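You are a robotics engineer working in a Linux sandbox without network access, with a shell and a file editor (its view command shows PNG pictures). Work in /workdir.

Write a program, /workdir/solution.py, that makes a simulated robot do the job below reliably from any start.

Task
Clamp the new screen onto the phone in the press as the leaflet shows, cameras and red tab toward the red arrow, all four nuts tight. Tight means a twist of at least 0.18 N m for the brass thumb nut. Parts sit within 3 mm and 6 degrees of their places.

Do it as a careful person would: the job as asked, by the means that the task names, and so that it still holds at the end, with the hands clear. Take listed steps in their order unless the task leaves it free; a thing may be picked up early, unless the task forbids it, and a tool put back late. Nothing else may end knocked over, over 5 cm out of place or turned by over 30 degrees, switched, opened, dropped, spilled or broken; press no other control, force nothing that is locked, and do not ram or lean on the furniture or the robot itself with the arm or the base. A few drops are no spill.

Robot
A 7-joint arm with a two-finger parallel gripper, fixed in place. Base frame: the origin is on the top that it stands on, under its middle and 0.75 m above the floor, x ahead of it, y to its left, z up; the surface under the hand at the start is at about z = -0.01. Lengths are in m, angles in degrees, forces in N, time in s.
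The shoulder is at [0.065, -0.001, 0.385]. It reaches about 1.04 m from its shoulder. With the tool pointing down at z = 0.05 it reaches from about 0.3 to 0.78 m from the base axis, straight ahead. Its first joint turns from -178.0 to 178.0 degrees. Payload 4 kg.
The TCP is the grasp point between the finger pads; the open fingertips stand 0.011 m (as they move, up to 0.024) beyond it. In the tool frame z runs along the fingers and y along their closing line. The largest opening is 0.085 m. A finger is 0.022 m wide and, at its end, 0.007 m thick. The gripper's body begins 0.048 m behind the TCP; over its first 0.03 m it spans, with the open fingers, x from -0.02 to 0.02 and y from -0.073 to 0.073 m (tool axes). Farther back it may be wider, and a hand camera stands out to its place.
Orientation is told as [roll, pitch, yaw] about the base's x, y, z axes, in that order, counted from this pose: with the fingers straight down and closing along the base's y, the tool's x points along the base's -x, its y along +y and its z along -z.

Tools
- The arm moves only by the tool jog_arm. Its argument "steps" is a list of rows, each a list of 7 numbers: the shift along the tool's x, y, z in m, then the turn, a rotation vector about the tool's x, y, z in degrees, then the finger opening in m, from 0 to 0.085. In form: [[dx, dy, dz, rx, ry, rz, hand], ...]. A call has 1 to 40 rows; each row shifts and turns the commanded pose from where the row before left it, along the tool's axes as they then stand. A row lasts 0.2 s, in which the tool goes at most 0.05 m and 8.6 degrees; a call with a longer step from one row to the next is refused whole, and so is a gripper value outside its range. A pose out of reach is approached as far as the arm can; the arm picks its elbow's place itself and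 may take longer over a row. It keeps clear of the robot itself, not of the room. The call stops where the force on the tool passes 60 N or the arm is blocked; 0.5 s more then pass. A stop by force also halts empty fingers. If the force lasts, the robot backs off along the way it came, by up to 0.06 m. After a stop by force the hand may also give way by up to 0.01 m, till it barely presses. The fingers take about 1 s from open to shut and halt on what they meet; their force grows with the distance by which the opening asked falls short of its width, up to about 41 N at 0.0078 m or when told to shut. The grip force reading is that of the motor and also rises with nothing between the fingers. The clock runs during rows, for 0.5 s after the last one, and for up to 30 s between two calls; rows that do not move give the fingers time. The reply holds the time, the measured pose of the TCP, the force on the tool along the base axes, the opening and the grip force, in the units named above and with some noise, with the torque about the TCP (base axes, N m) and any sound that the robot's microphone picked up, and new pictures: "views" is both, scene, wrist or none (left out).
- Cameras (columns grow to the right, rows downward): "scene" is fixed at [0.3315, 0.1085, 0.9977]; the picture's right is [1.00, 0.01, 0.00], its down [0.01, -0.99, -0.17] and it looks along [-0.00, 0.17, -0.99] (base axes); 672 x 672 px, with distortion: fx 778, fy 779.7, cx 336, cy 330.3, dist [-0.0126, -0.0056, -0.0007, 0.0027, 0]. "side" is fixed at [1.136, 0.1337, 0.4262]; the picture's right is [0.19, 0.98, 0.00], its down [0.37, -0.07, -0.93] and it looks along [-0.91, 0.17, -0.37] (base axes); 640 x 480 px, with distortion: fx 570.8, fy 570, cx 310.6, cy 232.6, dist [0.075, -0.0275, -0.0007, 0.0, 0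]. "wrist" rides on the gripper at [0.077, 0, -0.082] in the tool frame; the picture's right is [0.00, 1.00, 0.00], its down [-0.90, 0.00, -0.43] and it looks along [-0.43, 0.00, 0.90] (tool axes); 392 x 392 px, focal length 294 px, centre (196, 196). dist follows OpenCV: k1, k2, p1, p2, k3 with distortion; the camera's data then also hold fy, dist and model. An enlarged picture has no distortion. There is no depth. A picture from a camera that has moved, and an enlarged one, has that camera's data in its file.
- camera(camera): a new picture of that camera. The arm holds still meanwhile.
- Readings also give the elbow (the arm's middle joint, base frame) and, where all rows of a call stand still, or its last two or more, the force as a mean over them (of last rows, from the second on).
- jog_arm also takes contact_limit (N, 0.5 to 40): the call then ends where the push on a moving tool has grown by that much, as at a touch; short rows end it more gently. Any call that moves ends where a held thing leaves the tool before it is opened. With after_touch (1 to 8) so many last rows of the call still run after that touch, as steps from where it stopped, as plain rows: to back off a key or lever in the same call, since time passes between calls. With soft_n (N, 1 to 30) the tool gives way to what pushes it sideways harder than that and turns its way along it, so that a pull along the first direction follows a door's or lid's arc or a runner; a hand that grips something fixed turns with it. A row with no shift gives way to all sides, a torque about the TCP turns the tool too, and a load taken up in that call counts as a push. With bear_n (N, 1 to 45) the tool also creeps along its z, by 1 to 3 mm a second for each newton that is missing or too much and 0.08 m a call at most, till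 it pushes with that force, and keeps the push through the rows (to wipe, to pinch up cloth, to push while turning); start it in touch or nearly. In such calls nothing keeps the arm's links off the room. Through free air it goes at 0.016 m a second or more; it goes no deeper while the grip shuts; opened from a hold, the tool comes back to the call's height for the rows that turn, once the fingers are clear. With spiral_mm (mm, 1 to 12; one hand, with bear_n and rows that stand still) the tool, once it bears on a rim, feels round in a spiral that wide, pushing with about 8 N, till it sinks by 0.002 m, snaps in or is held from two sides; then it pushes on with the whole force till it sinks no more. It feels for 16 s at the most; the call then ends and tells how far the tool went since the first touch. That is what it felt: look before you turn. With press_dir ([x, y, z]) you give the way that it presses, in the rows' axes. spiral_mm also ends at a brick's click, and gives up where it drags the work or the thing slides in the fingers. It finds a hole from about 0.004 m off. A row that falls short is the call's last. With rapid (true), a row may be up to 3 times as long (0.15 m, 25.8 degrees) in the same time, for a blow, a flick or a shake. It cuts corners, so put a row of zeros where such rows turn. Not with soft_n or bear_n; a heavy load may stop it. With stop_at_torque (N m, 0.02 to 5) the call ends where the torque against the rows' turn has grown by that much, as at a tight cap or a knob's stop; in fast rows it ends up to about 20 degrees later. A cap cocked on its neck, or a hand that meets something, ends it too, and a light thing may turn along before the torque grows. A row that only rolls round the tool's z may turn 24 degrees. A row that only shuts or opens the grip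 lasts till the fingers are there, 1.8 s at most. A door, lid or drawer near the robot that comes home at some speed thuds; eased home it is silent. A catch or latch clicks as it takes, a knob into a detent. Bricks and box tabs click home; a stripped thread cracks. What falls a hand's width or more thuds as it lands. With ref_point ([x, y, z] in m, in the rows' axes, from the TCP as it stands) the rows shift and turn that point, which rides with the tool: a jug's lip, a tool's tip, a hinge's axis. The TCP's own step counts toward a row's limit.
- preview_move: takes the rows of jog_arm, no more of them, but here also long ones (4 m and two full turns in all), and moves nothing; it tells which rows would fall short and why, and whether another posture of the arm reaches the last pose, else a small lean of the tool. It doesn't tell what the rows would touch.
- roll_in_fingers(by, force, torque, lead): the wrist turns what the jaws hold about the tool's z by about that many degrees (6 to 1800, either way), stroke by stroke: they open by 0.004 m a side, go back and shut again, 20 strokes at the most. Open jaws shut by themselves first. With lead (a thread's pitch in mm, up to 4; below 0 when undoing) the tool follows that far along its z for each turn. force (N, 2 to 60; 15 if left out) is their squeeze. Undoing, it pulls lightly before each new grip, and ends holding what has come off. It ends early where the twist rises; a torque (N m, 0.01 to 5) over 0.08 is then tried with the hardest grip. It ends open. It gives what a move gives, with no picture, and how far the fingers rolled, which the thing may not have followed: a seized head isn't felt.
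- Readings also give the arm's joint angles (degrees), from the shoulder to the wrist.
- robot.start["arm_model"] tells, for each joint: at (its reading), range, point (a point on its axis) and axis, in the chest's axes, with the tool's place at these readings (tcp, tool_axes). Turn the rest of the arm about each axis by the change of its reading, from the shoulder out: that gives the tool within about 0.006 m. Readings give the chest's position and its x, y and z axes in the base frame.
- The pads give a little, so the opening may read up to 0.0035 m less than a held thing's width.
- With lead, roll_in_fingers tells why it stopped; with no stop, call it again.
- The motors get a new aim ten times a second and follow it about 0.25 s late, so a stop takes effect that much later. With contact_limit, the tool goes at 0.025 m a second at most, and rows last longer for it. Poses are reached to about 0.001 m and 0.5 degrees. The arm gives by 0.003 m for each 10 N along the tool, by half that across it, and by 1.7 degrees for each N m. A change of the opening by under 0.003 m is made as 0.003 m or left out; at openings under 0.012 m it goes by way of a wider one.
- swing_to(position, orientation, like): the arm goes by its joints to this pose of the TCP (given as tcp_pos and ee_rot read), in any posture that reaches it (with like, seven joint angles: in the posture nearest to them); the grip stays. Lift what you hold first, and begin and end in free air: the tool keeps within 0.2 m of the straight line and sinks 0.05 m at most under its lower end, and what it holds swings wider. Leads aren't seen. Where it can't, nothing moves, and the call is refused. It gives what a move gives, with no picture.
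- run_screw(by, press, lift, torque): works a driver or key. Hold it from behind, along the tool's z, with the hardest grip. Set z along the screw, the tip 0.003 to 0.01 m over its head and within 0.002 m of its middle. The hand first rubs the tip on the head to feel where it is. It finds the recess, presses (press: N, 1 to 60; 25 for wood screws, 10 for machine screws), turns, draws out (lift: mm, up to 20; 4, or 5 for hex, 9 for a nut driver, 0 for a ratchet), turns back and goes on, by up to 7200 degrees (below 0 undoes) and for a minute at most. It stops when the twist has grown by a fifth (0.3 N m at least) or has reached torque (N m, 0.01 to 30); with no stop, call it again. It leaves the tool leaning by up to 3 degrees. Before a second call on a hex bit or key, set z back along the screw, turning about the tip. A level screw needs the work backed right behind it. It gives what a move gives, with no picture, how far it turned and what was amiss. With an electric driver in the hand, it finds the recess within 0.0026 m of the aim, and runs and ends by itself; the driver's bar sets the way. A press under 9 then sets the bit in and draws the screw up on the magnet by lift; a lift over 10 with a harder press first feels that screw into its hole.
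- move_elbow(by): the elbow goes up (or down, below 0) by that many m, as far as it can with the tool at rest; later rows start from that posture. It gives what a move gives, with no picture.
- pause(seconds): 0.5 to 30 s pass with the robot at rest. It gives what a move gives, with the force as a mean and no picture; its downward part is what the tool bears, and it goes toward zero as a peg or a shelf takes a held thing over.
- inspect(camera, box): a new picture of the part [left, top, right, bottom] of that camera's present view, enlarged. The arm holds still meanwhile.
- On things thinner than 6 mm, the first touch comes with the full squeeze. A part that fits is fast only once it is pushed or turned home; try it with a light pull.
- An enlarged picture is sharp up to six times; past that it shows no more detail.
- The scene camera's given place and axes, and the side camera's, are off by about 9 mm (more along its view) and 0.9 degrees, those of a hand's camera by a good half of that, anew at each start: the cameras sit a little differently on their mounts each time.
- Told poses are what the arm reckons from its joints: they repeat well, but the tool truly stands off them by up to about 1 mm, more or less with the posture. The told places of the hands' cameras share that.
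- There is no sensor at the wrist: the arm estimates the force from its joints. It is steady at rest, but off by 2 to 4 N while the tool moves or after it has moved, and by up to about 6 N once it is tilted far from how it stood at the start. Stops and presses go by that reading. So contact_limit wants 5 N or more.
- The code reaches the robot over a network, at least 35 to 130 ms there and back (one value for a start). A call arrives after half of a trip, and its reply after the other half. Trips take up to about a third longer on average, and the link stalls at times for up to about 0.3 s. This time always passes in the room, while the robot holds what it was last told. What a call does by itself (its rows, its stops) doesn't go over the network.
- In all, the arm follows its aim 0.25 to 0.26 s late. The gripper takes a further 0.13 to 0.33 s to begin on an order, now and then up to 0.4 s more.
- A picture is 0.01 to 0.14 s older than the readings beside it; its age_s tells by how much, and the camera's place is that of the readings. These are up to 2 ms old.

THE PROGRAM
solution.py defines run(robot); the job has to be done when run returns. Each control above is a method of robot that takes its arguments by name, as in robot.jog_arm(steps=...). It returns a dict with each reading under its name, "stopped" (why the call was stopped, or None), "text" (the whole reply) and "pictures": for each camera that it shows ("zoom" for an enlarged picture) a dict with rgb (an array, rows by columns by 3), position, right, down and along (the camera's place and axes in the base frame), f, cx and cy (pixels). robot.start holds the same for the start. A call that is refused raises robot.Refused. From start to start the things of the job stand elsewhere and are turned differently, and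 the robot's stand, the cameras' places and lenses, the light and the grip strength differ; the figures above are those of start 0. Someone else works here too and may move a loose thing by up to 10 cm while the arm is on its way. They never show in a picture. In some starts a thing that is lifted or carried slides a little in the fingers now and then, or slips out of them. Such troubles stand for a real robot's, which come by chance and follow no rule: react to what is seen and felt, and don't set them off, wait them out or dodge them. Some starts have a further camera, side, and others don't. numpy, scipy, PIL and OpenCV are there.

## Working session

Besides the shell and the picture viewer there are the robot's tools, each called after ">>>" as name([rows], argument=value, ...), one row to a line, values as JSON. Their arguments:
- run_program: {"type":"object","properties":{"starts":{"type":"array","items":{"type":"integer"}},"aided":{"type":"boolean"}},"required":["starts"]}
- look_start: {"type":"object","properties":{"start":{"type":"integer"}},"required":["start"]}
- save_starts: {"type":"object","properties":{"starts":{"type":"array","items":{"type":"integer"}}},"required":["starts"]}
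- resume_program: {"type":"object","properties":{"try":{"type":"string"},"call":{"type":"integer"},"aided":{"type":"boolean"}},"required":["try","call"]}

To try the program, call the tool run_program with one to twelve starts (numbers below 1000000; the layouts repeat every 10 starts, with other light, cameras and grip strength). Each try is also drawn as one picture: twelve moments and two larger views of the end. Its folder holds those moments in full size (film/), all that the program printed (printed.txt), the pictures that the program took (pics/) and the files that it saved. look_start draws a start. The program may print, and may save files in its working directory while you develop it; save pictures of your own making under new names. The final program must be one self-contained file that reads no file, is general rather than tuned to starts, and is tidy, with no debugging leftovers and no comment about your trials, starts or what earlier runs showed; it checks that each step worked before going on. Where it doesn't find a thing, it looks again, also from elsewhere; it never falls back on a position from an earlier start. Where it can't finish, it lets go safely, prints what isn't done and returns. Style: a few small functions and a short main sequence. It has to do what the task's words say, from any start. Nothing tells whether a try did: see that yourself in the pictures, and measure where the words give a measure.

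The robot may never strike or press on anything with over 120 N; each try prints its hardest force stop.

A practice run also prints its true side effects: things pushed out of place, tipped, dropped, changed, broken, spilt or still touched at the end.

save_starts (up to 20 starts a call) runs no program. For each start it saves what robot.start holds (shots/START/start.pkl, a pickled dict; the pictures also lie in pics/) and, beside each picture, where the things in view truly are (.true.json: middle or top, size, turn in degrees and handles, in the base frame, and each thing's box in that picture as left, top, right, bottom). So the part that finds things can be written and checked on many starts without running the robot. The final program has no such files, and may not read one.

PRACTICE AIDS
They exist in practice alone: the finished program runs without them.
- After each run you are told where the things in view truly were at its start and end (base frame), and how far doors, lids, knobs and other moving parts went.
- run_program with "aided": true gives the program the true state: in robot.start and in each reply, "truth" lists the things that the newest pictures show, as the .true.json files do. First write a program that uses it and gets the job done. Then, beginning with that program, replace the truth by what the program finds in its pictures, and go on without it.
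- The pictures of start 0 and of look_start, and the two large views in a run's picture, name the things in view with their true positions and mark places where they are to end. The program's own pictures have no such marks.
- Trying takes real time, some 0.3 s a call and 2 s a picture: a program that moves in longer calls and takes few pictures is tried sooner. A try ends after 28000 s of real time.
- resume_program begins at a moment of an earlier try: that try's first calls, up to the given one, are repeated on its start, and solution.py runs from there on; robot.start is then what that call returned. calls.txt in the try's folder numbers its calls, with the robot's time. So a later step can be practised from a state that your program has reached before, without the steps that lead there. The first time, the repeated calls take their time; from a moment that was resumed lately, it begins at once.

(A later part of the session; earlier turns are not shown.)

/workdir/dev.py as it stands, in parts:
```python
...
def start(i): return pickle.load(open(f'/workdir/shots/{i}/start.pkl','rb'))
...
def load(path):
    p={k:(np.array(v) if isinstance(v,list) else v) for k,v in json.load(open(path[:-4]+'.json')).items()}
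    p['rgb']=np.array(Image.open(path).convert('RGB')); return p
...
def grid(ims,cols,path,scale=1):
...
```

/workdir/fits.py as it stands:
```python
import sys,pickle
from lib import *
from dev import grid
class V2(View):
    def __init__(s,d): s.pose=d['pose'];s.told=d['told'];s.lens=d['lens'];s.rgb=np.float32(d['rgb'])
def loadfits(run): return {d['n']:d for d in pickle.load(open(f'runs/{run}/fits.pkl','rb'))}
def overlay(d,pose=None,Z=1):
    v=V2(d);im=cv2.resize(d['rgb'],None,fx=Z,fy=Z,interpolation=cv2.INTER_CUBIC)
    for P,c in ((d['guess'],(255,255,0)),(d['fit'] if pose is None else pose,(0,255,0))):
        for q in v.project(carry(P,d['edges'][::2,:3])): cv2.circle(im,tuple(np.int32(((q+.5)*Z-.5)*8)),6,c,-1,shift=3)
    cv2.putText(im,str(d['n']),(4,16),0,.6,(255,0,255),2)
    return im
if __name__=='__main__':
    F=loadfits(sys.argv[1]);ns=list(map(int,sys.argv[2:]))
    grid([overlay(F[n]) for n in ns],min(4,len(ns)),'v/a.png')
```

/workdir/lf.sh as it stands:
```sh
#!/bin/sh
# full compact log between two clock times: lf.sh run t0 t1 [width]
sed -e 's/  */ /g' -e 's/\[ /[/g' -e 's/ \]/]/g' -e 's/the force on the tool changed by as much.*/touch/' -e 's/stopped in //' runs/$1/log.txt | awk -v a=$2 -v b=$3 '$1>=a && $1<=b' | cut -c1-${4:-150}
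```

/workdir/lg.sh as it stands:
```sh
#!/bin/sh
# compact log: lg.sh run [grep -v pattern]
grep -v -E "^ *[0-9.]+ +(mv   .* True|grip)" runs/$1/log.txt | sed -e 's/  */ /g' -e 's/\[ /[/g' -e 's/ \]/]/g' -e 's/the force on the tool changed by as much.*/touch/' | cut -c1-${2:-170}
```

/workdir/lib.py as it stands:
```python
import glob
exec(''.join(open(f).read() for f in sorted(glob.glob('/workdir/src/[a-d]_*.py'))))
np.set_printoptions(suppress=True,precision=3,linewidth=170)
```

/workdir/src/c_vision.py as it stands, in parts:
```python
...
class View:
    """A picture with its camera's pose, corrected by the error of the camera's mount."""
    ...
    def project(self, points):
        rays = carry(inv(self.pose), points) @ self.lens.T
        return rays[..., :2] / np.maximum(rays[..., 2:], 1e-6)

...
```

```bash
cd /workdir; ./lg.sh 017_start14 140 | awk '$1>35 && $1<112' | grep -v "mv L" | head -24; echo ...; ./lg.sh 017_start14 140 | awk '$1>369' | grep -v "mv L" | head -14; echo == 10;  ./lg.sh 017_start10 140 | awk '($1>88 && $1<136) || ($1>615 && $1<650)' | head -32
```

```text
 35.4 fit 6 (158.1,391.0,5.9 y2.21 t0.00) d [-0. 0.4 0.9] [0. -0. -0.8] share 0.99
 35.4 fit 7 (158.1,391.0,5.9 y2.21 t0.00) d [-1.1 -0.3 0.9] [0. -0. 2.2] share 0.99
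 35.4 fit 8 (158.1,391.0,5.9 y2.21 t0.00) d [-1. -1. 0.9] [0. -0. -3.8] share 0.99
 35.4 fit 9 (158.1,391.0,5.9 y-177.79 t0.00) d [0.3 -0.8 0.9] [-0. 0. 5.2] share 0.99
 35.4 fit 10 (158.1,391.0,5.9 y-177.79 t0.00) d [-0.5 0.3 0.9] [-0. 0. 8.2] share 0.99
 38.7 fit 12 (160.1,391.3,5.8 y2.31 t0.00) d [-2. -0.2 0.8] [0. 0. -0.7] share 0.96
 38.7 FOUND black cushion (160.1,391.3,5.8 y2.31 t0.00)
 43.6 fit 13 (157.5,390.4,5.8 y2.14 t0.00) d [-2.6 -0.8 -0.] [0. -0. -0.2] share 0.99
 48.9 PICKED black cushion (157.5,390.4,5.8 y2.14 t0.00) hold [1.1 0.5 8.] [-0.1 0.1 -0.]
 53.1 fit 14 (344.3,351.8,51.1 y-0.10 t0.22) d [-0.8 0.6 -0.8] [-0. 0. 0.1] share 0.80
 68.8 INSERTED black cushion hold [0.5 -0. 8.3] [0. -0.1 -0.] at [0. -0.9 6.6] [0.1 -0.1 0.2]
 72.4 fit 15 (345.2,351.2,11.9 y0.23 t0.01) d [-0.1 -0.2 0.8] [0. -0. 0.2] share 0.97
 72.4 fit 16 (345.1,351.1,11.9 y0.23 t0.35) d [-0.1 -0.2 0.9] [0.3 -0.2 0.2] share 0.96
 72.4 !! look_closely the black cushion is not where it was expected
 72.4 !! NOT IN PLACE black cushion
 75.2 fit 23 (345.8,352.6,13.6 y0.48 t1.12) d [1.7 1.2 5.6] [-0.9 -0.7 0.5] share 0.86
 75.2 FOUND black cushion (345.8,352.6,13.6 y0.48 t1.12)
 104.5 fit 32 (345.2,351.1,11.7 y0.22 t0.10) d [-0.7 -1.4 -1.9] [0.9 0.6 -0.3] share 0.93
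 104.5 !! look_closely the black cushion is not where it was expected
 104.5 !! pick_up the black cushion is not where it was expected
 104.5 !! carry_in the black cushion is not where it was expected
 108.6 fit 33 (345.0,351.3,12.1 y0.20 t0.01) d [-0.3 -0. 1.1] [-0. -0. 0.2] share 0.96
 108.6 INPLACE black cushion
...
 369.1 INSERTED phone hold [-0.2 -0. 7.6] [0. -0.1 -0.] at [-2.2 -0.5 3.7] [0.1 0.7 -0.1]
 372.9 fit 214 (343.6,351.4,17.4 y-0.05 t0.01) d [-1.7 0.1 -0.7] [-0. 0. -0.1] share 0.92
 372.9 INPLACE phone
 574.1 !! search no loose new screen was found
 574.1 !! carry_in no loose new screen was found
 574.1 END
== 10
 90.2 fit 14 (130.5,233.7,1.4 y-1.30 t0.01) d [-1.3 -0.1 -1.5] [-0. -0. -1.3] share 1.00
 90.2 FOUND new screen (130.5,233.7,1.4 y-1.30 t0.01)
 90.2 no reach (128.5,230.2,6.9 y-1.30 t0.01) -80
 90.2 no reach (130.2,230.2,7.8 y-1.30 t4.99) -79
 90.2 no reach (131.8,230.2,8.5 y-1.30 t9.99) -79
 90.2 no reach (141.7,230.0,8.5 y-1.30 t9.99) -77
 90.2 no reach (116.7,230.4,6.9 y-1.30 t0.01) -82
 95.3 fit 15 (128.9,233.2,1.9 y-1.29 t0.02) d [-1.5 -0.5 0.5] [0. -0. 0.] share 0.99
 98.3 mv L (152.0,232.7,10.2 y-1.29 t15.00) True [-0.5 0.3 -0.7] [0. -0. 0.] [42 57 -14 134 -1 -2 -50] [1.4 0. 5.3] 0.0709 
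 101.0 PICKED new screen (128.9,233.2,1.9 y-1.29 t0.00) hold [-19.1 0.7 18.4] [-0.1 14.9 -0.1]
 101.0 no reach (128.7,229.7,8.3 y-1.29 t5.00) -55
 101.0 no reach (104.1,230.1,9.6 y178.71 t15.00) 119
 103.5 mv (151.9,232.7,119.9 y-1.29 t14.97) False [4.3 -1.3 1.9] [0.5 1.6 -0.4] [39 37 -19 136 0 14 -56] [6.1 0.6 -13.] 0.0581 
 105.7 mv (154.5,321.2,119.9 y-1.28 t15.00) False [-3.3 0.9 -0.5] [-0.5 -1.7 0.3] [46 40 -19 121 -3 27 -60] [0.6 0.2 0.3] 0.0581 
 109.3 mv (154.5,321.2,29.6 y-1.28 t15.00) False [2. 0.1 -7.7] [-0.3 0.6 -0.1] [50 52 -15 121 -2 13 -59] [4.8 -3.3 15.2] 0.0304 stopped in r
 109.3 !! carry_in stopped in row 5: the held thing left the tool; the commanded pose is now the measured one
 113.1 mv (158.5,321.0,119.9 y-1.20 t14.40) False [-1.1 0.2 5.6] [0.7 -0.3 0.1] [48 40 -17 122 -4 24 -59] [0.5 0.1 0.6] 0.0677 
 116.0 fit 16 (131.6,310.7,1.8 y-4.64 t0.00) d [-0.1 0.6 -1.1] [0. -0. 1.4] share 0.92
 116.0 FOUND new screen (131.6,310.7,1.8 y-4.64 t0.00)
 120.8 fit 17 (131.4,310.2,2.3 y-4.71 t0.00) d [-0.2 -0.5 0.5] [0. -0. -0.1] share 0.91
 123.8 mv L (131.4,310.2,8.4 y-4.71 t0.00) False [-0. -0.2 -6.9] [0.3 -0.1 0.1] [77 52 0 130 8 -3 -90] [0.9 -0.2 3.4] 0.0719 stopped in row 
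 126.5 PICKED new screen (131.4,310.2,2.3 y-4.71 t0.00) hold [0.1 0.3 17.2] [0.4 -0.1 -0.1]
 131.1 fit 18 (345.5,349.4,49.4 y0.18 t0.27) d [-0.2 -0.5 -0.6] [0. 0. 0.1] share 0.88
 134.8 mv L (345.9,349.8,36.6 y0.00 t0.10) True [-0.4 -0.7 -1.] [-0.1 -0. -0.1] [45 53 -8 105 16 22 -65] [-1.4 0.1 3.8] 0.0581 
 134.8 INSERTED new screen hold [-0.2 -0. 17.1] [-0. 0.1 0.] at [-0.4 0.7 -0.5] [-0.1 0. 0.1]
 625.0 roll (307.0,398.5,74.9 y0.30 t0.57) 210.0 3 0.0389 None
 626.3 TURNED [-38. 48. 57.5] 1799.9999999999993 (1800.0, False)
 633.5 fit 75 (319.8,240.0,6.1 y0.00 t0.00) d [-3. 0.2 0.2] [0. 0. -0.] share 1.00
 633.5 fit 76 (360.0,180.8,5.8 y0.00 t0.00) d [-0.7 0.1 -0.1] [0. -0. 0.] share 1.00
 633.5 FOUND thumb nut (319.8,240.0,6.1 y0.00 t0.00) (360.0,180.8,5.8 y0.00 t0.00)
 637.3 fit 77 (319.9,240.5,6.1 y-30.00 t0.00) d [-0.1 0.5 0.] [0. 0. 0.] share 0.00
 637.3 fit 78 (319.2,240.6,5.6 y-30.00 t7.00) d [-0.8 0.3 -0.5] [-0. 7. 0.] share 0.02
```

```bash
cd /workdir; ./lg.sh 017_start10 120 | awk '($1>637 && $1<660)' | grep -E "FOUND|PICKED"; ./lg.sh 017_start17 120 | awk '($1>335 && $1<365)' | grep -E "FOUND|PICKED|!!";  ./lf.sh 017_start17 92 190 | grep -v grip | sed -E 's/\) (True|False) \[[^]]*\] \[[^]]*\]/) \1/' | cut -c1-110 | grep -v "no reach" | head -50; python3 - <<'EOF'
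from fits import *
from dev import load
import glob
A=loadfits('017_start14');B=loadfits('017_start10')
W=sorted(glob.glob('runs/017_start14/pics/*wrist.png'))
print([w[-13:-10] for w in W])
grid([overlay(A[15]),load(W[-12])['rgb'],load(W[-8])['rgb'],B[14]['rgb'],overlay(B[15]),overlay(B[16]),B[75]['rgb'],overlay(B[77])],4,'v/a.png')
EOF
```

```text
 642.8 FOUND thumb nut (270.3,255.3,5.8 y0.00 t0.00) (360.0,180.7,5.9 y0.00 t0.00)
 651.8 PICKED thumb nut (269.5,254.9,5.9 y45.00 t0.00) hold [-0.3 0.2 10.2] [-0.1 0. 0.4]
 341.3 FOUND thumb nut (288.5,233.4,5.7 y0.09 t0.00) (406.0,220.3,5.9 y0.09 t0.00) (349.4,147.9,5.8 y0.09 t0.00) (412.0,
 345.4 !! look_closely the thumb nut is not where it was expected
 345.4 !! pick_up the thumb nut is not where it was expected
 345.4 !! carry_in the thumb nut is not where it was expected
 351.4 FOUND thumb nut (406.0,220.5,5.9 y0.09 t0.00) (226.6,233.7,5.9 y0.09 t0.00) (349.5,148.3,5.9 y0.09 t0.00) (412.2,
 360.8 PICKED thumb nut (405.4,219.1,6.0 y0.09 t0.00) hold [0.5 0.4 10.1] [-0.2 0.1 0.]
 94.5 mv (166.8,329.6,295.8 y0.09 t0.00) True [54 14 -21 113 6 53 -79] [-0.1 -0.1 -0.4] 0.0668 
 94.5 fit 14 (93.8,264.2,1.2 y-18.56 t0.00) d [-0.9 -0.7 -1.6] [0. -0. -0.7] share 1.00
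 94.5 FOUND new screen (93.8,264.2,1.2 y-18.56 t0.00)
 103.9 mv (43.3,281.1,119.8 y161.44 t25.00) True [85 49 -39 124 58 56 -9] [0.6 -0.3 1.6] 0.0707 
 105.3 mv (43.3,281.1,43.5 y161.44 t25.00) True [90 59 -31 123 69 49 -19] [-1. -1.7 2.6] 0.0707 
 105.3 fit 15 (96.2,263.8,2.3 y-18.50 t0.02) d [2.4 0.4 1.] [0. 0. 0.1] share 0.96
 106.7 mv (45.7,280.6,28.6 y161.50 t25.00) True [90 61 -30 122 72 48 -21] [-0.9 -1.1 2.1] 0.0707 
 108.3 mv L (45.7,280.6,11.1 y161.50 t25.00) True [91 64 -29 122 74 47 -23] [-0.3 -0.4 2.4] 0.0707 
 109.1 mv (45.7,280.6,14.6 y161.50 t25.00) True [91 63 -29 122 74 47 -22] [-0.8 0.1 -0.3] 0.0707 
 111.0 PICKED new screen (96.2,263.8,2.3 y-18.50 t0.00) hold [-43. 0.3 35.4] [39.1 0. 175.6]
 113.2 mv (45.7,280.7,119.8 y161.47 t25.00) True [85 48 -38 124 58 55 -8] [0.3 -1.2 -0.2] 0.058 
 116.0 mv (45.1,280.9,119.8 y161.50 t25.00) True [102 41 -14 124 43 42 6] [0.2 -1.2 1.4] 0.058 
 117.6 mv (45.1,280.9,29.6 y161.50 t25.00) True [109 55 -5 123 53 29 -5] [-0.1 -0.6 1.] 0.058 
 117.6 !! carry_in the new screen could not be taken by its middle
 119.7 mv L (45.1,280.7,-10.2 y161.47 t25.03) False [109 57 -5 122 56 28 -7] [-0.9 -1.8 1.9] 0.058 row 7: touc
 122.7 mv (45.1,280.8,119.8 y161.45 t25.02) True [101 41 -16 124 44 42 5] [-0.2 -0.1 -0.6] 0.0668 
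 128.4 mv (166.8,329.6,295.8 y0.09 t0.00) True [75 13 4 113 -1 53 -70] [-0.6 -2.8 -1.7] 0.0668 
 128.4 fit 16 (94.6,264.9,1.3 y-18.29 t0.00) d [-0.4 0.2 -1.5] [0. -0. -0.4] share 1.00
 128.4 FOUND new screen (94.6,264.9,1.3 y-18.29 t0.00)
 138.1 mv (44.0,281.6,119.8 y161.71 t25.00) True [101 42 -16 124 44 42 6] [0.5 -0.7 1.6] 0.0707 
 139.7 mv (44.0,281.6,43.6 y161.71 t25.00) True [106 53 -8 123 53 32 -4] [-0.4 -0.5 2.4] 0.0707 
 139.7 fit 17 (96.2,264.5,2.3 y-18.25 t0.02) d [1.7 0.1 1.] [-0. 0. 0.] share 0.96
 141.3 mv (45.6,281.2,28.6 y161.75 t25.00) True [107 56 -7 123 55 30 -6] [-0.1 -0.6 1.6] 0.0707 
 142.9 mv L (45.6,281.2,11.2 y161.75 t25.00) True [108 58 -5 122 57 28 -8] [0.4 -1.2 4.5] 0.0707 
 143.7 mv (45.6,281.2,14.6 y161.75 t25.00) True [108 58 -6 122 57 28 -8] [1.3 -0.6 0.3] 0.0707 
 145.8 PICKED new screen (96.2,264.5,2.3 y-18.25 t0.00) hold [-43.4 -0.1 35.1] [-39.1 -0.1 -175.7]
 148.7 mv (45.6,281.2,119.8 y161.73 t25.06) True [101 42 -16 124 45 43 5] [-0.4 -1.2 0.4] 0.058 
 154.1 mv (171.9,330.2,119.8 y-18.25 t25.00) True [46 41 -6 120 -37 32 -34] [-1.3 -1.4 0.5] 0.058 
 155.7 mv (171.9,330.2,30.4 y-18.25 t25.00) True [41 56 -12 119 -42 19 -26] [-0.6 -0.9 0.7] 0.058 
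 155.7 !! carry_in the new screen could not be taken by its middle
 157.9 mv L (172.1,330.3,-10.2 y-18.26 t25.00) False [41 58 -13 118 -42 17 -24] [0.6 -1.7 1.6] 0.058 row 7: to
 160.9 mv (172.2,330.2,119.8 y-18.31 t25.00) True [46 41 -6 121 -37 32 -34] [-0.7 -1.8 0.2] 0.0668 
 163.1 mv (166.8,329.6,295.8 y0.09 t0.00) True [78 13 7 114 -2 53 -68] [0. 0.5 0.1] 0.0668 
 163.1 fit 18 (122.5,346.6,1.1 y161.98 t0.00) d [1. -0.5 -1.7] [-0. 0. -0.1] share 0.97
 163.1 FOUND new screen (122.5,346.6,1.1 y161.98 t0.00)
 166.3 mv (122.4,346.6,119.8 y-18.02 t0.00) True [82 35 4 124 -7 19 -90] [1.3 -1.2 0.7] 0.0707 
 167.7 mv (122.4,346.6,40.6 y-18.02 t0.00) True [80 48 1 124 -8 6 -88] [-0.4 -1.2 2.7] 0.0707 
 167.7 fit 19 (122.1,345.6,2.7 y161.99 t0.00) d [0. 1. 1.6] [-0. -0. 0.] share 0.95
 169.1 mv (122.1,345.6,26.2 y-18.01 t0.00) True [80 51 0 124 -9 4 -88] [-0.2 -0.5 3.] 0.0707 
 170.7 mv L (122.1,345.6,8.7 y-18.01 t0.00) True [79 53 0 124 -9 2 -88] [0.3 -0.8 2.3] 0.0707 
 171.5 mv (122.1,345.6,12.2 y-18.01 t0.00) True [79 53 0 124 -9 2 -88] [-0.2 -1.4 0.] 0.0707 
 173.8 PICKED new screen (122.1,345.6,2.7 y161.99 t0.00) hold [0.1 -0.4 9.9] [-0.2 0. -180.]
 175.1 mv (122.1,345.6,59.3 y-18.00 t0.03) True [81 45 2 125 -9 9 -88] [-0.2 0.7 -1.] 0.058 
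 180.9 mv (122.2,349.5,59.3 y-179.91 t0.00) True [57 51 -31 123 69 25 33] [-1.5 -1.6 -0.5] 0.058 
 183.1 mv (344.9,349.8,59.3 y-179.91 t0.00) True [25 58 -39 104 58 39 79] [-0.9 -0.2 -0.8] 0.058 
 183.1 fit 20 (345.5,349.6,48.9 y-0.08 t0.00) d [0.2 -0.2 -1.] [-0. 0. 0.] share 0.87
 184.5 mv (344.5,349.8,49.3 y-179.91 t0.01) True [26 59 -38 104 59 38 79] [-0.9 -1.3 2.3] 0.058 
 186.7 mv L (344.5,349.8,29.8 y-179.91 t0.01) False [27 61 -36 104 61 36 77] [0.8 -3.5 9.6] 0.058 
 186.7 INSERTED new screen hold [-0.3 -0. 10.5] [0. -0. 180.] at [0.4 -0. 2.1] [0.1 -0.1 0.]
['000', '006', '025', '029', '066', '079', '083', '086', '122', '127', '139', '151', '169', '206', '209', '212', '215', '218', '222', '226', '230', '234', '238', '242', '245']
```

View /workdir/v/a.png

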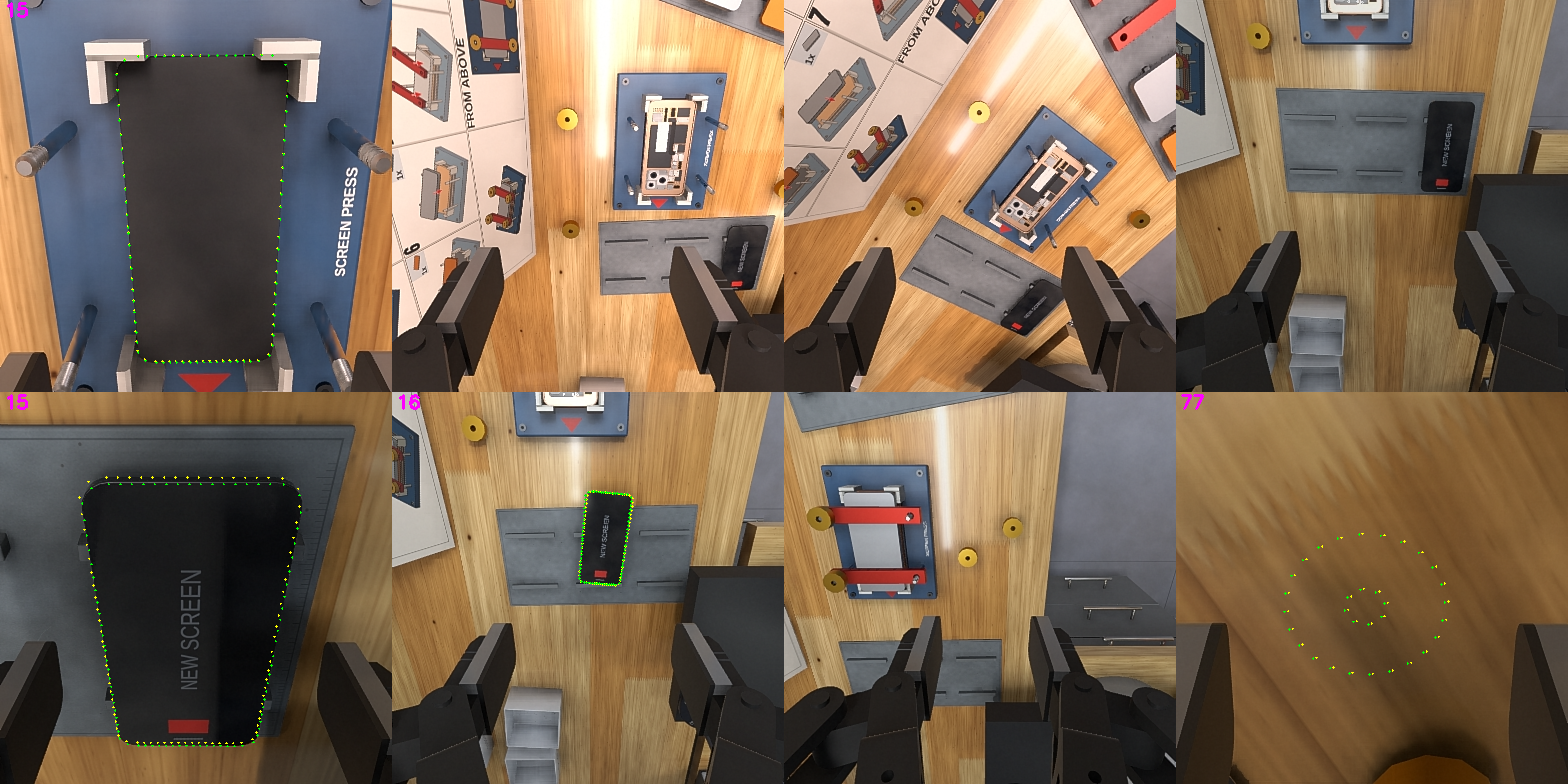

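```bash
cd /workdir; ls shots/10/pics shots/0/pics shots/17/pics shots/12/pics | grep png | tr '\n' ' '; python3 - <<'EOF'
from fits import *
from dev import load,start
import glob,os
def crop(p,pt,half,Z):
    v=View(p);u=v.project(np.array(pt));im=np.uint8(v.rgb);x,y=np.int32(u)
    im=cv2.copyMakeBorder(im,300,300,300,300,0)[y+300-half:y+300+half,x+300-half:x+300+half]
    return cv2.resize(np.uint8(255*(im/255)**.6),None,fx=Z,fy=Z,interpolation=cv2.INTER_CUBIC)
ims=[]
for i in (0,10,7,17,2,12):
    s=start(i)['pictures']
    if 'side' in s: ims.append(crop(s['side'],[.1,.18,.05],65,4))
ims=ims[:2]+[crop(start(10)['pictures']['scene'],[.08,.18,.05],130,2)]
grid(ims,3,'v/a.png')
EOF
```

```text
000_scene.png 000_side.png 000_wrist.png 000_scene.png 000_side.png 000_wrist.png 000_scene.png 000_side.png 000_wrist.png 000_scene.png 000_side.png 000_wrist.png 
```

View /workdir/v/a.png

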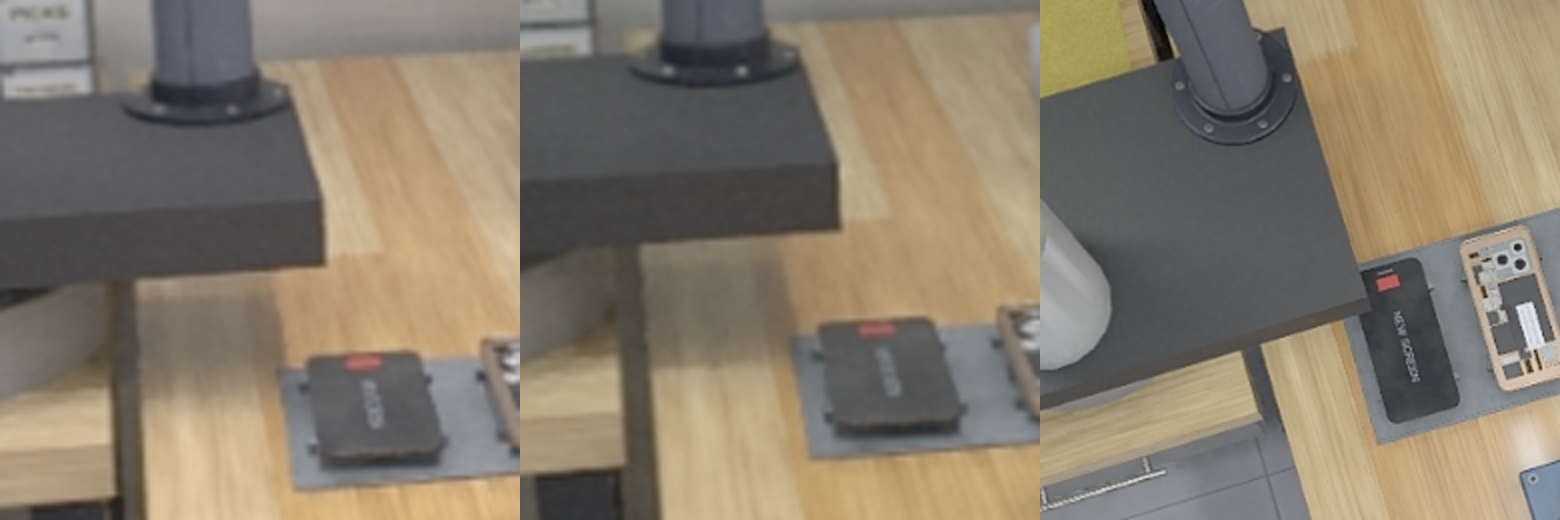

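```bash
cd /workdir; ./lg.sh 017_start15 130 | awk '$1>101 && $1<147' | cut -c1-110 | head -14; ./lg.sh 017_start16 130 | awk '$1>205 && $1<210' | cut -c1-110 | head -5; python3 - <<'EOF'
from fits import *
from dev import load,start
import os
ims=[]
for i in range(20):
    s=start(i)['pictures']
    if 'side' not in s or i not in (0,10,1,3,5,8,9,13,18,19,11,15): continue
    v=View(s['side']);sg=1 if start(i)['tcp_pos'][1]>0 else -1
    im=np.uint8(255*(v.rgb/255)**.6);Z=4;big=cv2.resize(im,None,fx=Z,fy=Z,interpolation=cv2.INTER_CUBIC)
    for z in (0.06,0.09):
        q=(v.project(np.array([[-.1,.215*sg,z],[.135,.215*sg,z],[.135,0,z]]))+.5)*Z
        cv2.polylines(big,[np.int32(q)],False,(0,255,0),1)
    x,y=np.int32(v.project(np.array([.135,.2*sg,.06]))*Z);big=cv2.copyMakeBorder(big,900,900,900,900,0)[y+900-170:y+900+170,x+900-195:x+900+195].copy()
    cv2.putText(big,str(i),(5,20),0,.7,(255,0,255),2);ims.append(big)
grid(ims[:8],4,'v/a.png');print(len(ims))
EOF
```

```text
 101.2 fit 13 (418.1,-278.1,23.8 y-45.57 t0.00) d [-2.9 -1.7 -3.9] [0. -0. -0.6] share 0.70
 101.2 !! NOT IN PLACE phone
 103.7 fit 14 (416.3,-279.3,17.5 y-46.90 t0.00) d [0.1 0.2 0.8] [-0. 0. 1.1] share 0.74
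 103.7 FOUND phone (416.3,-279.3,17.5 y-46.90 t0.00)
 103.7 !! pick_up the phone is out of reach
 103.7 !! carry_in the phone is out of reach
 106.9 fit 15 (416.3,-278.6,17.3 y-46.61 t0.00) d [-0.4 0.6 0.6] [0. 0. 1.4] share 0.74
 106.9 FOUND phone (416.3,-278.6,17.3 y-46.61 t0.00)
 106.9 !! pick_up the phone is out of reach
 106.9 !! carry_in the phone is out of reach
 110.0 fit 18 (416.3,-278.5,18.6 y-46.94 t0.00) d [-0.5 0.6 1.9] [-0. 0. 1.] share 0.72
 110.0 FOUND phone (416.3,-278.5,18.6 y-46.94 t0.00)
 110.0 !! pick_up the phone is out of reach
 110.0 !! carry_in the phone is out of reach
 205.7 fit 39 (346.0,349.9,19.8 y-1.56 t0.01) d [0.8 -0.4 1.9] [0. -0. -1.4] share 0.66
 205.7 fit 40 (343.4,350.7,28.2 y0.15 t9.67) d [-1.8 0.4 10.3] [-0.5 -9.7 0.2] share 0.91
 205.7 !! NOT IN PLACE phone
 209.4 fit 41 (341.3,345.6,7.2 y-3.38 t0.00) d [-0.5 -0.7 0.3] [0. -0. -0.2] share 0.71
 209.4 FOUND phone (341.3,345.6,7.2 y-3.38 t0.00)
12
```

View /workdir/v/a.png

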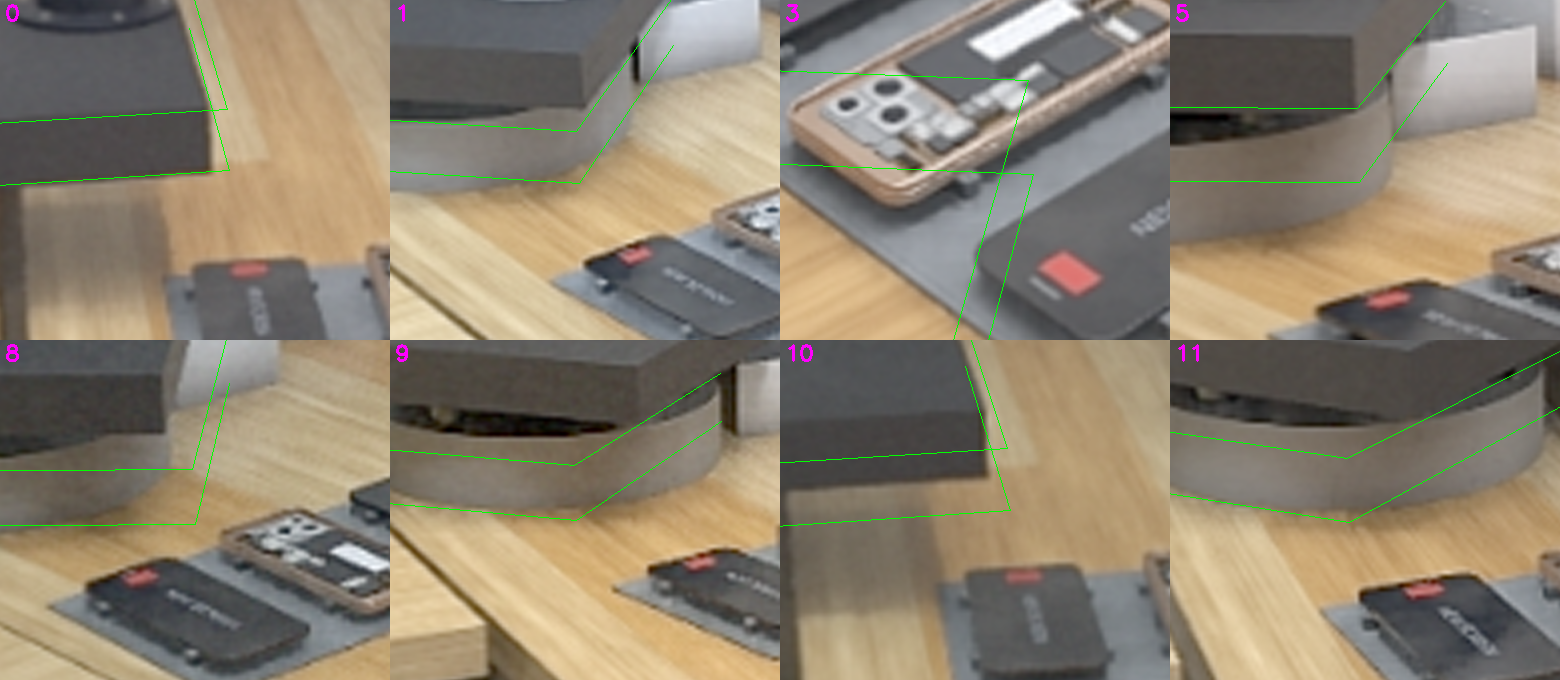

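```bash
cd /workdir && wc -l src/*.py && cat src/a_geometry.py src/b_models.py
```

```text
   78 src/a_geometry.py
   70 src/b_models.py
  139 src/c_vision.py
  101 src/d_parts.py
  132 src/e_arm.py
   74 src/f_press.py
  343 src/g_bench.py
  937 total
"""Clamp a new screen onto a phone in the screen press.

Poses are 4 x 4 matrices in the base frame. A thing's frame has its origin in the middle of
its top face, z up and x along its length; the press's x points away from its red arrow.
"""
import copy
import itertools
import re
from dataclasses import dataclass

import cv2
import numpy as np
from scipy.ndimage import shift
from scipy.optimize import least_squares
from scipy.spatial.transform import Rotation

MM = 0.001
inv = np.linalg.inv


class Trouble(Exception):
    """A step could not be done."""


class Lost(Trouble):
    """A part is nowhere to be seen."""


# ---------------------------------------------------------------- poses

def frame(x=0.0, y=0.0, z=0.0, yaw=0.0, pitch=0.0, roll=0.0):
    pose = np.eye(4)
    pose[:3, :3] = Rotation.from_euler("xyz", [roll, pitch, yaw], degrees=True).as_matrix()
    pose[:3, 3] = x, y, z
    return pose


DOWNWARD = frame(roll=180)      # the tool over a thing, with the hand camera on its +x side


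def carry(pose, points):
    return np.asarray(points) @ pose[:3, :3].T + pose[:3, 3]


def wrap(angle):
    return (angle + 180) % 360 - 180


def yaw_of(pose):
    return np.degrees(np.arctan2(pose[1, 0], pose[0, 0]))


def tilt_of(pose):
    return np.degrees(np.arccos(min(1.0, abs(pose[2, 2]))))


def apart(a, b):
    """Level distance between two poses."""
    return np.hypot(*(a[:2, 3] - b[:2, 3]))


def at_height(pose, z):
    moved = pose.copy()
    moved[2, 3] = z
    return moved


def raised(pose, by):
    return at_height(pose, pose[2, 3] + by)


def levelled(pose):
    return frame(*pose[:3, 3], yaw_of(pose))


def offset_of(pose):
    """A pose's shift and its turn as a rotation vector in degrees."""
    return pose[:3, 3], Rotation.from_matrix(pose[:3, :3]).as_rotvec(degrees=True)


# ---------------------------------------------------------------- shapes of the things
# An outline is a table of edge points: x, y, z, the outward normal, and the height of the wall
# below. A wall that faces the camera is seen by its foot, or left out if its height is UNCLEAR.

UNCLEAR = np.nan


def line(start, end, z=0.0, wall=UNCLEAR, spacing=2.5):
    """Edge points between two corners, taken anticlockwise; sizes in mm."""
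    start, end = np.array(start, float), np.array(end, float)
    length = np.hypot(*(end - start))
    dx, dy = (end - start) / length
    count = max(2, round(length / spacing))
    return np.array([[*(start + (end - start) * (k + 0.5) / count) * MM, z * MM, dy, -dx, wall * MM]
                     for k in range(count)])


def arc(x, y, radius, count, z=0.0, wall=0.0, span=360):
    angles = np.radians((np.arange(count) + 0.5) * span / count)
    return np.array([[(x + radius * c) * MM, (y + radius * s) * MM, z * MM, c, s, wall * MM]
                     for c, s in zip(np.cos(angles), np.sin(angles))])


def mirrored(*edges):
    """A whole outline from its quarter."""
    quarter = np.vstack(edges)
    return np.vstack([quarter * [sx, sy, 1, sx, sy, 1] for sx in (1, -1) for sy in (1, -1)])


def slab_edges(z, wall):
    return mirrored(line((62, 0), (62, 22), z, wall, 1.5), arc(55, 22, 7, 4, z, wall, span=90),
                    line((55, 29), (0, 29), z, wall))


@dataclass(frozen=True, eq=False)
class Kind:
    name: str
    thickness: float
    edges: np.ndarray
    bite: float                 # how far below its top the fingertips take it
    length: float = 0.124
    width: float = 0.058
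    rest: float = 0.010         # how high over the table it is laid out


CUSHION = Kind("black cushion", 0.005, slab_edges(-0.7, 3), 0.012)
PHONE = Kind("phone", 0.007, slab_edges(-3, 1), 0.013)
SCREEN = Kind("new screen", 0.003, slab_edges(-0.3, 0.5), 0.010)
PAD = Kind("orange pad", 0.006, slab_edges(-0.7, 0), 0.012)
PLATE = Kind("pressure plate", 0.010, slab_edges(-1, 0), 0.0115)
BAR = Kind("clamp bar", 0.010, mirrored(line((59, 0), (59, 8), -0.5, 0, 1), line((58, 8.8), (0, 8.8), -0.5, 0),
                                        arc(48, 0, 4.2, 14, span=180)), 0.015, 0.118, 0.018)
NUT = Kind("thumb nut", 0.016, np.vstack([arc(0, 0, 12.7, 48), arc(0, 0, 3.2, 16)]), 0.014, 0.025, 0.025, 0.0)

PHONE_LENSES = [(-40, 2), (-33, 14), (-46, 16)]     # mm
SCREEN_TAB = frame(x=-0.047)

PRESS_EDGES = np.vstack([
    mirrored(line((89.7, 0), (89.7, 58), -1.7, spacing=5), line((84, 63.7), (0, 63.7), -1.7, spacing=5),
             line((67.5, 17), (67.5, 33), 25.9), line((66, 34.5), (50, 34.5), 25.9),
             arc(81, 55, 4, 8, 2.3, UNCLEAR)),
    line((-71.9, -10), (-71.9, 10), wall=0), line((-73, 11.3), (-85, 1), wall=0),
    line((-85, -1), (-73, -11.3), wall=0)])
BED_HEIGHT = 0.016                      # over the table; the heights below are over the bed
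GUIDE_TOP, THREAD_START, STUD_TOP = 0.026, 0.0465, 0.053
STUD_X, STUD_Y = 0.038, 0.048
STUD_POINTS = np.vstack([arc(sx * 38, sy * 48, 3, 6, z)[:, :3] for sx in (1, -1) for sy in (1, -1) for z in (35, 53)])
PITCH = 1.0                             # mm
```

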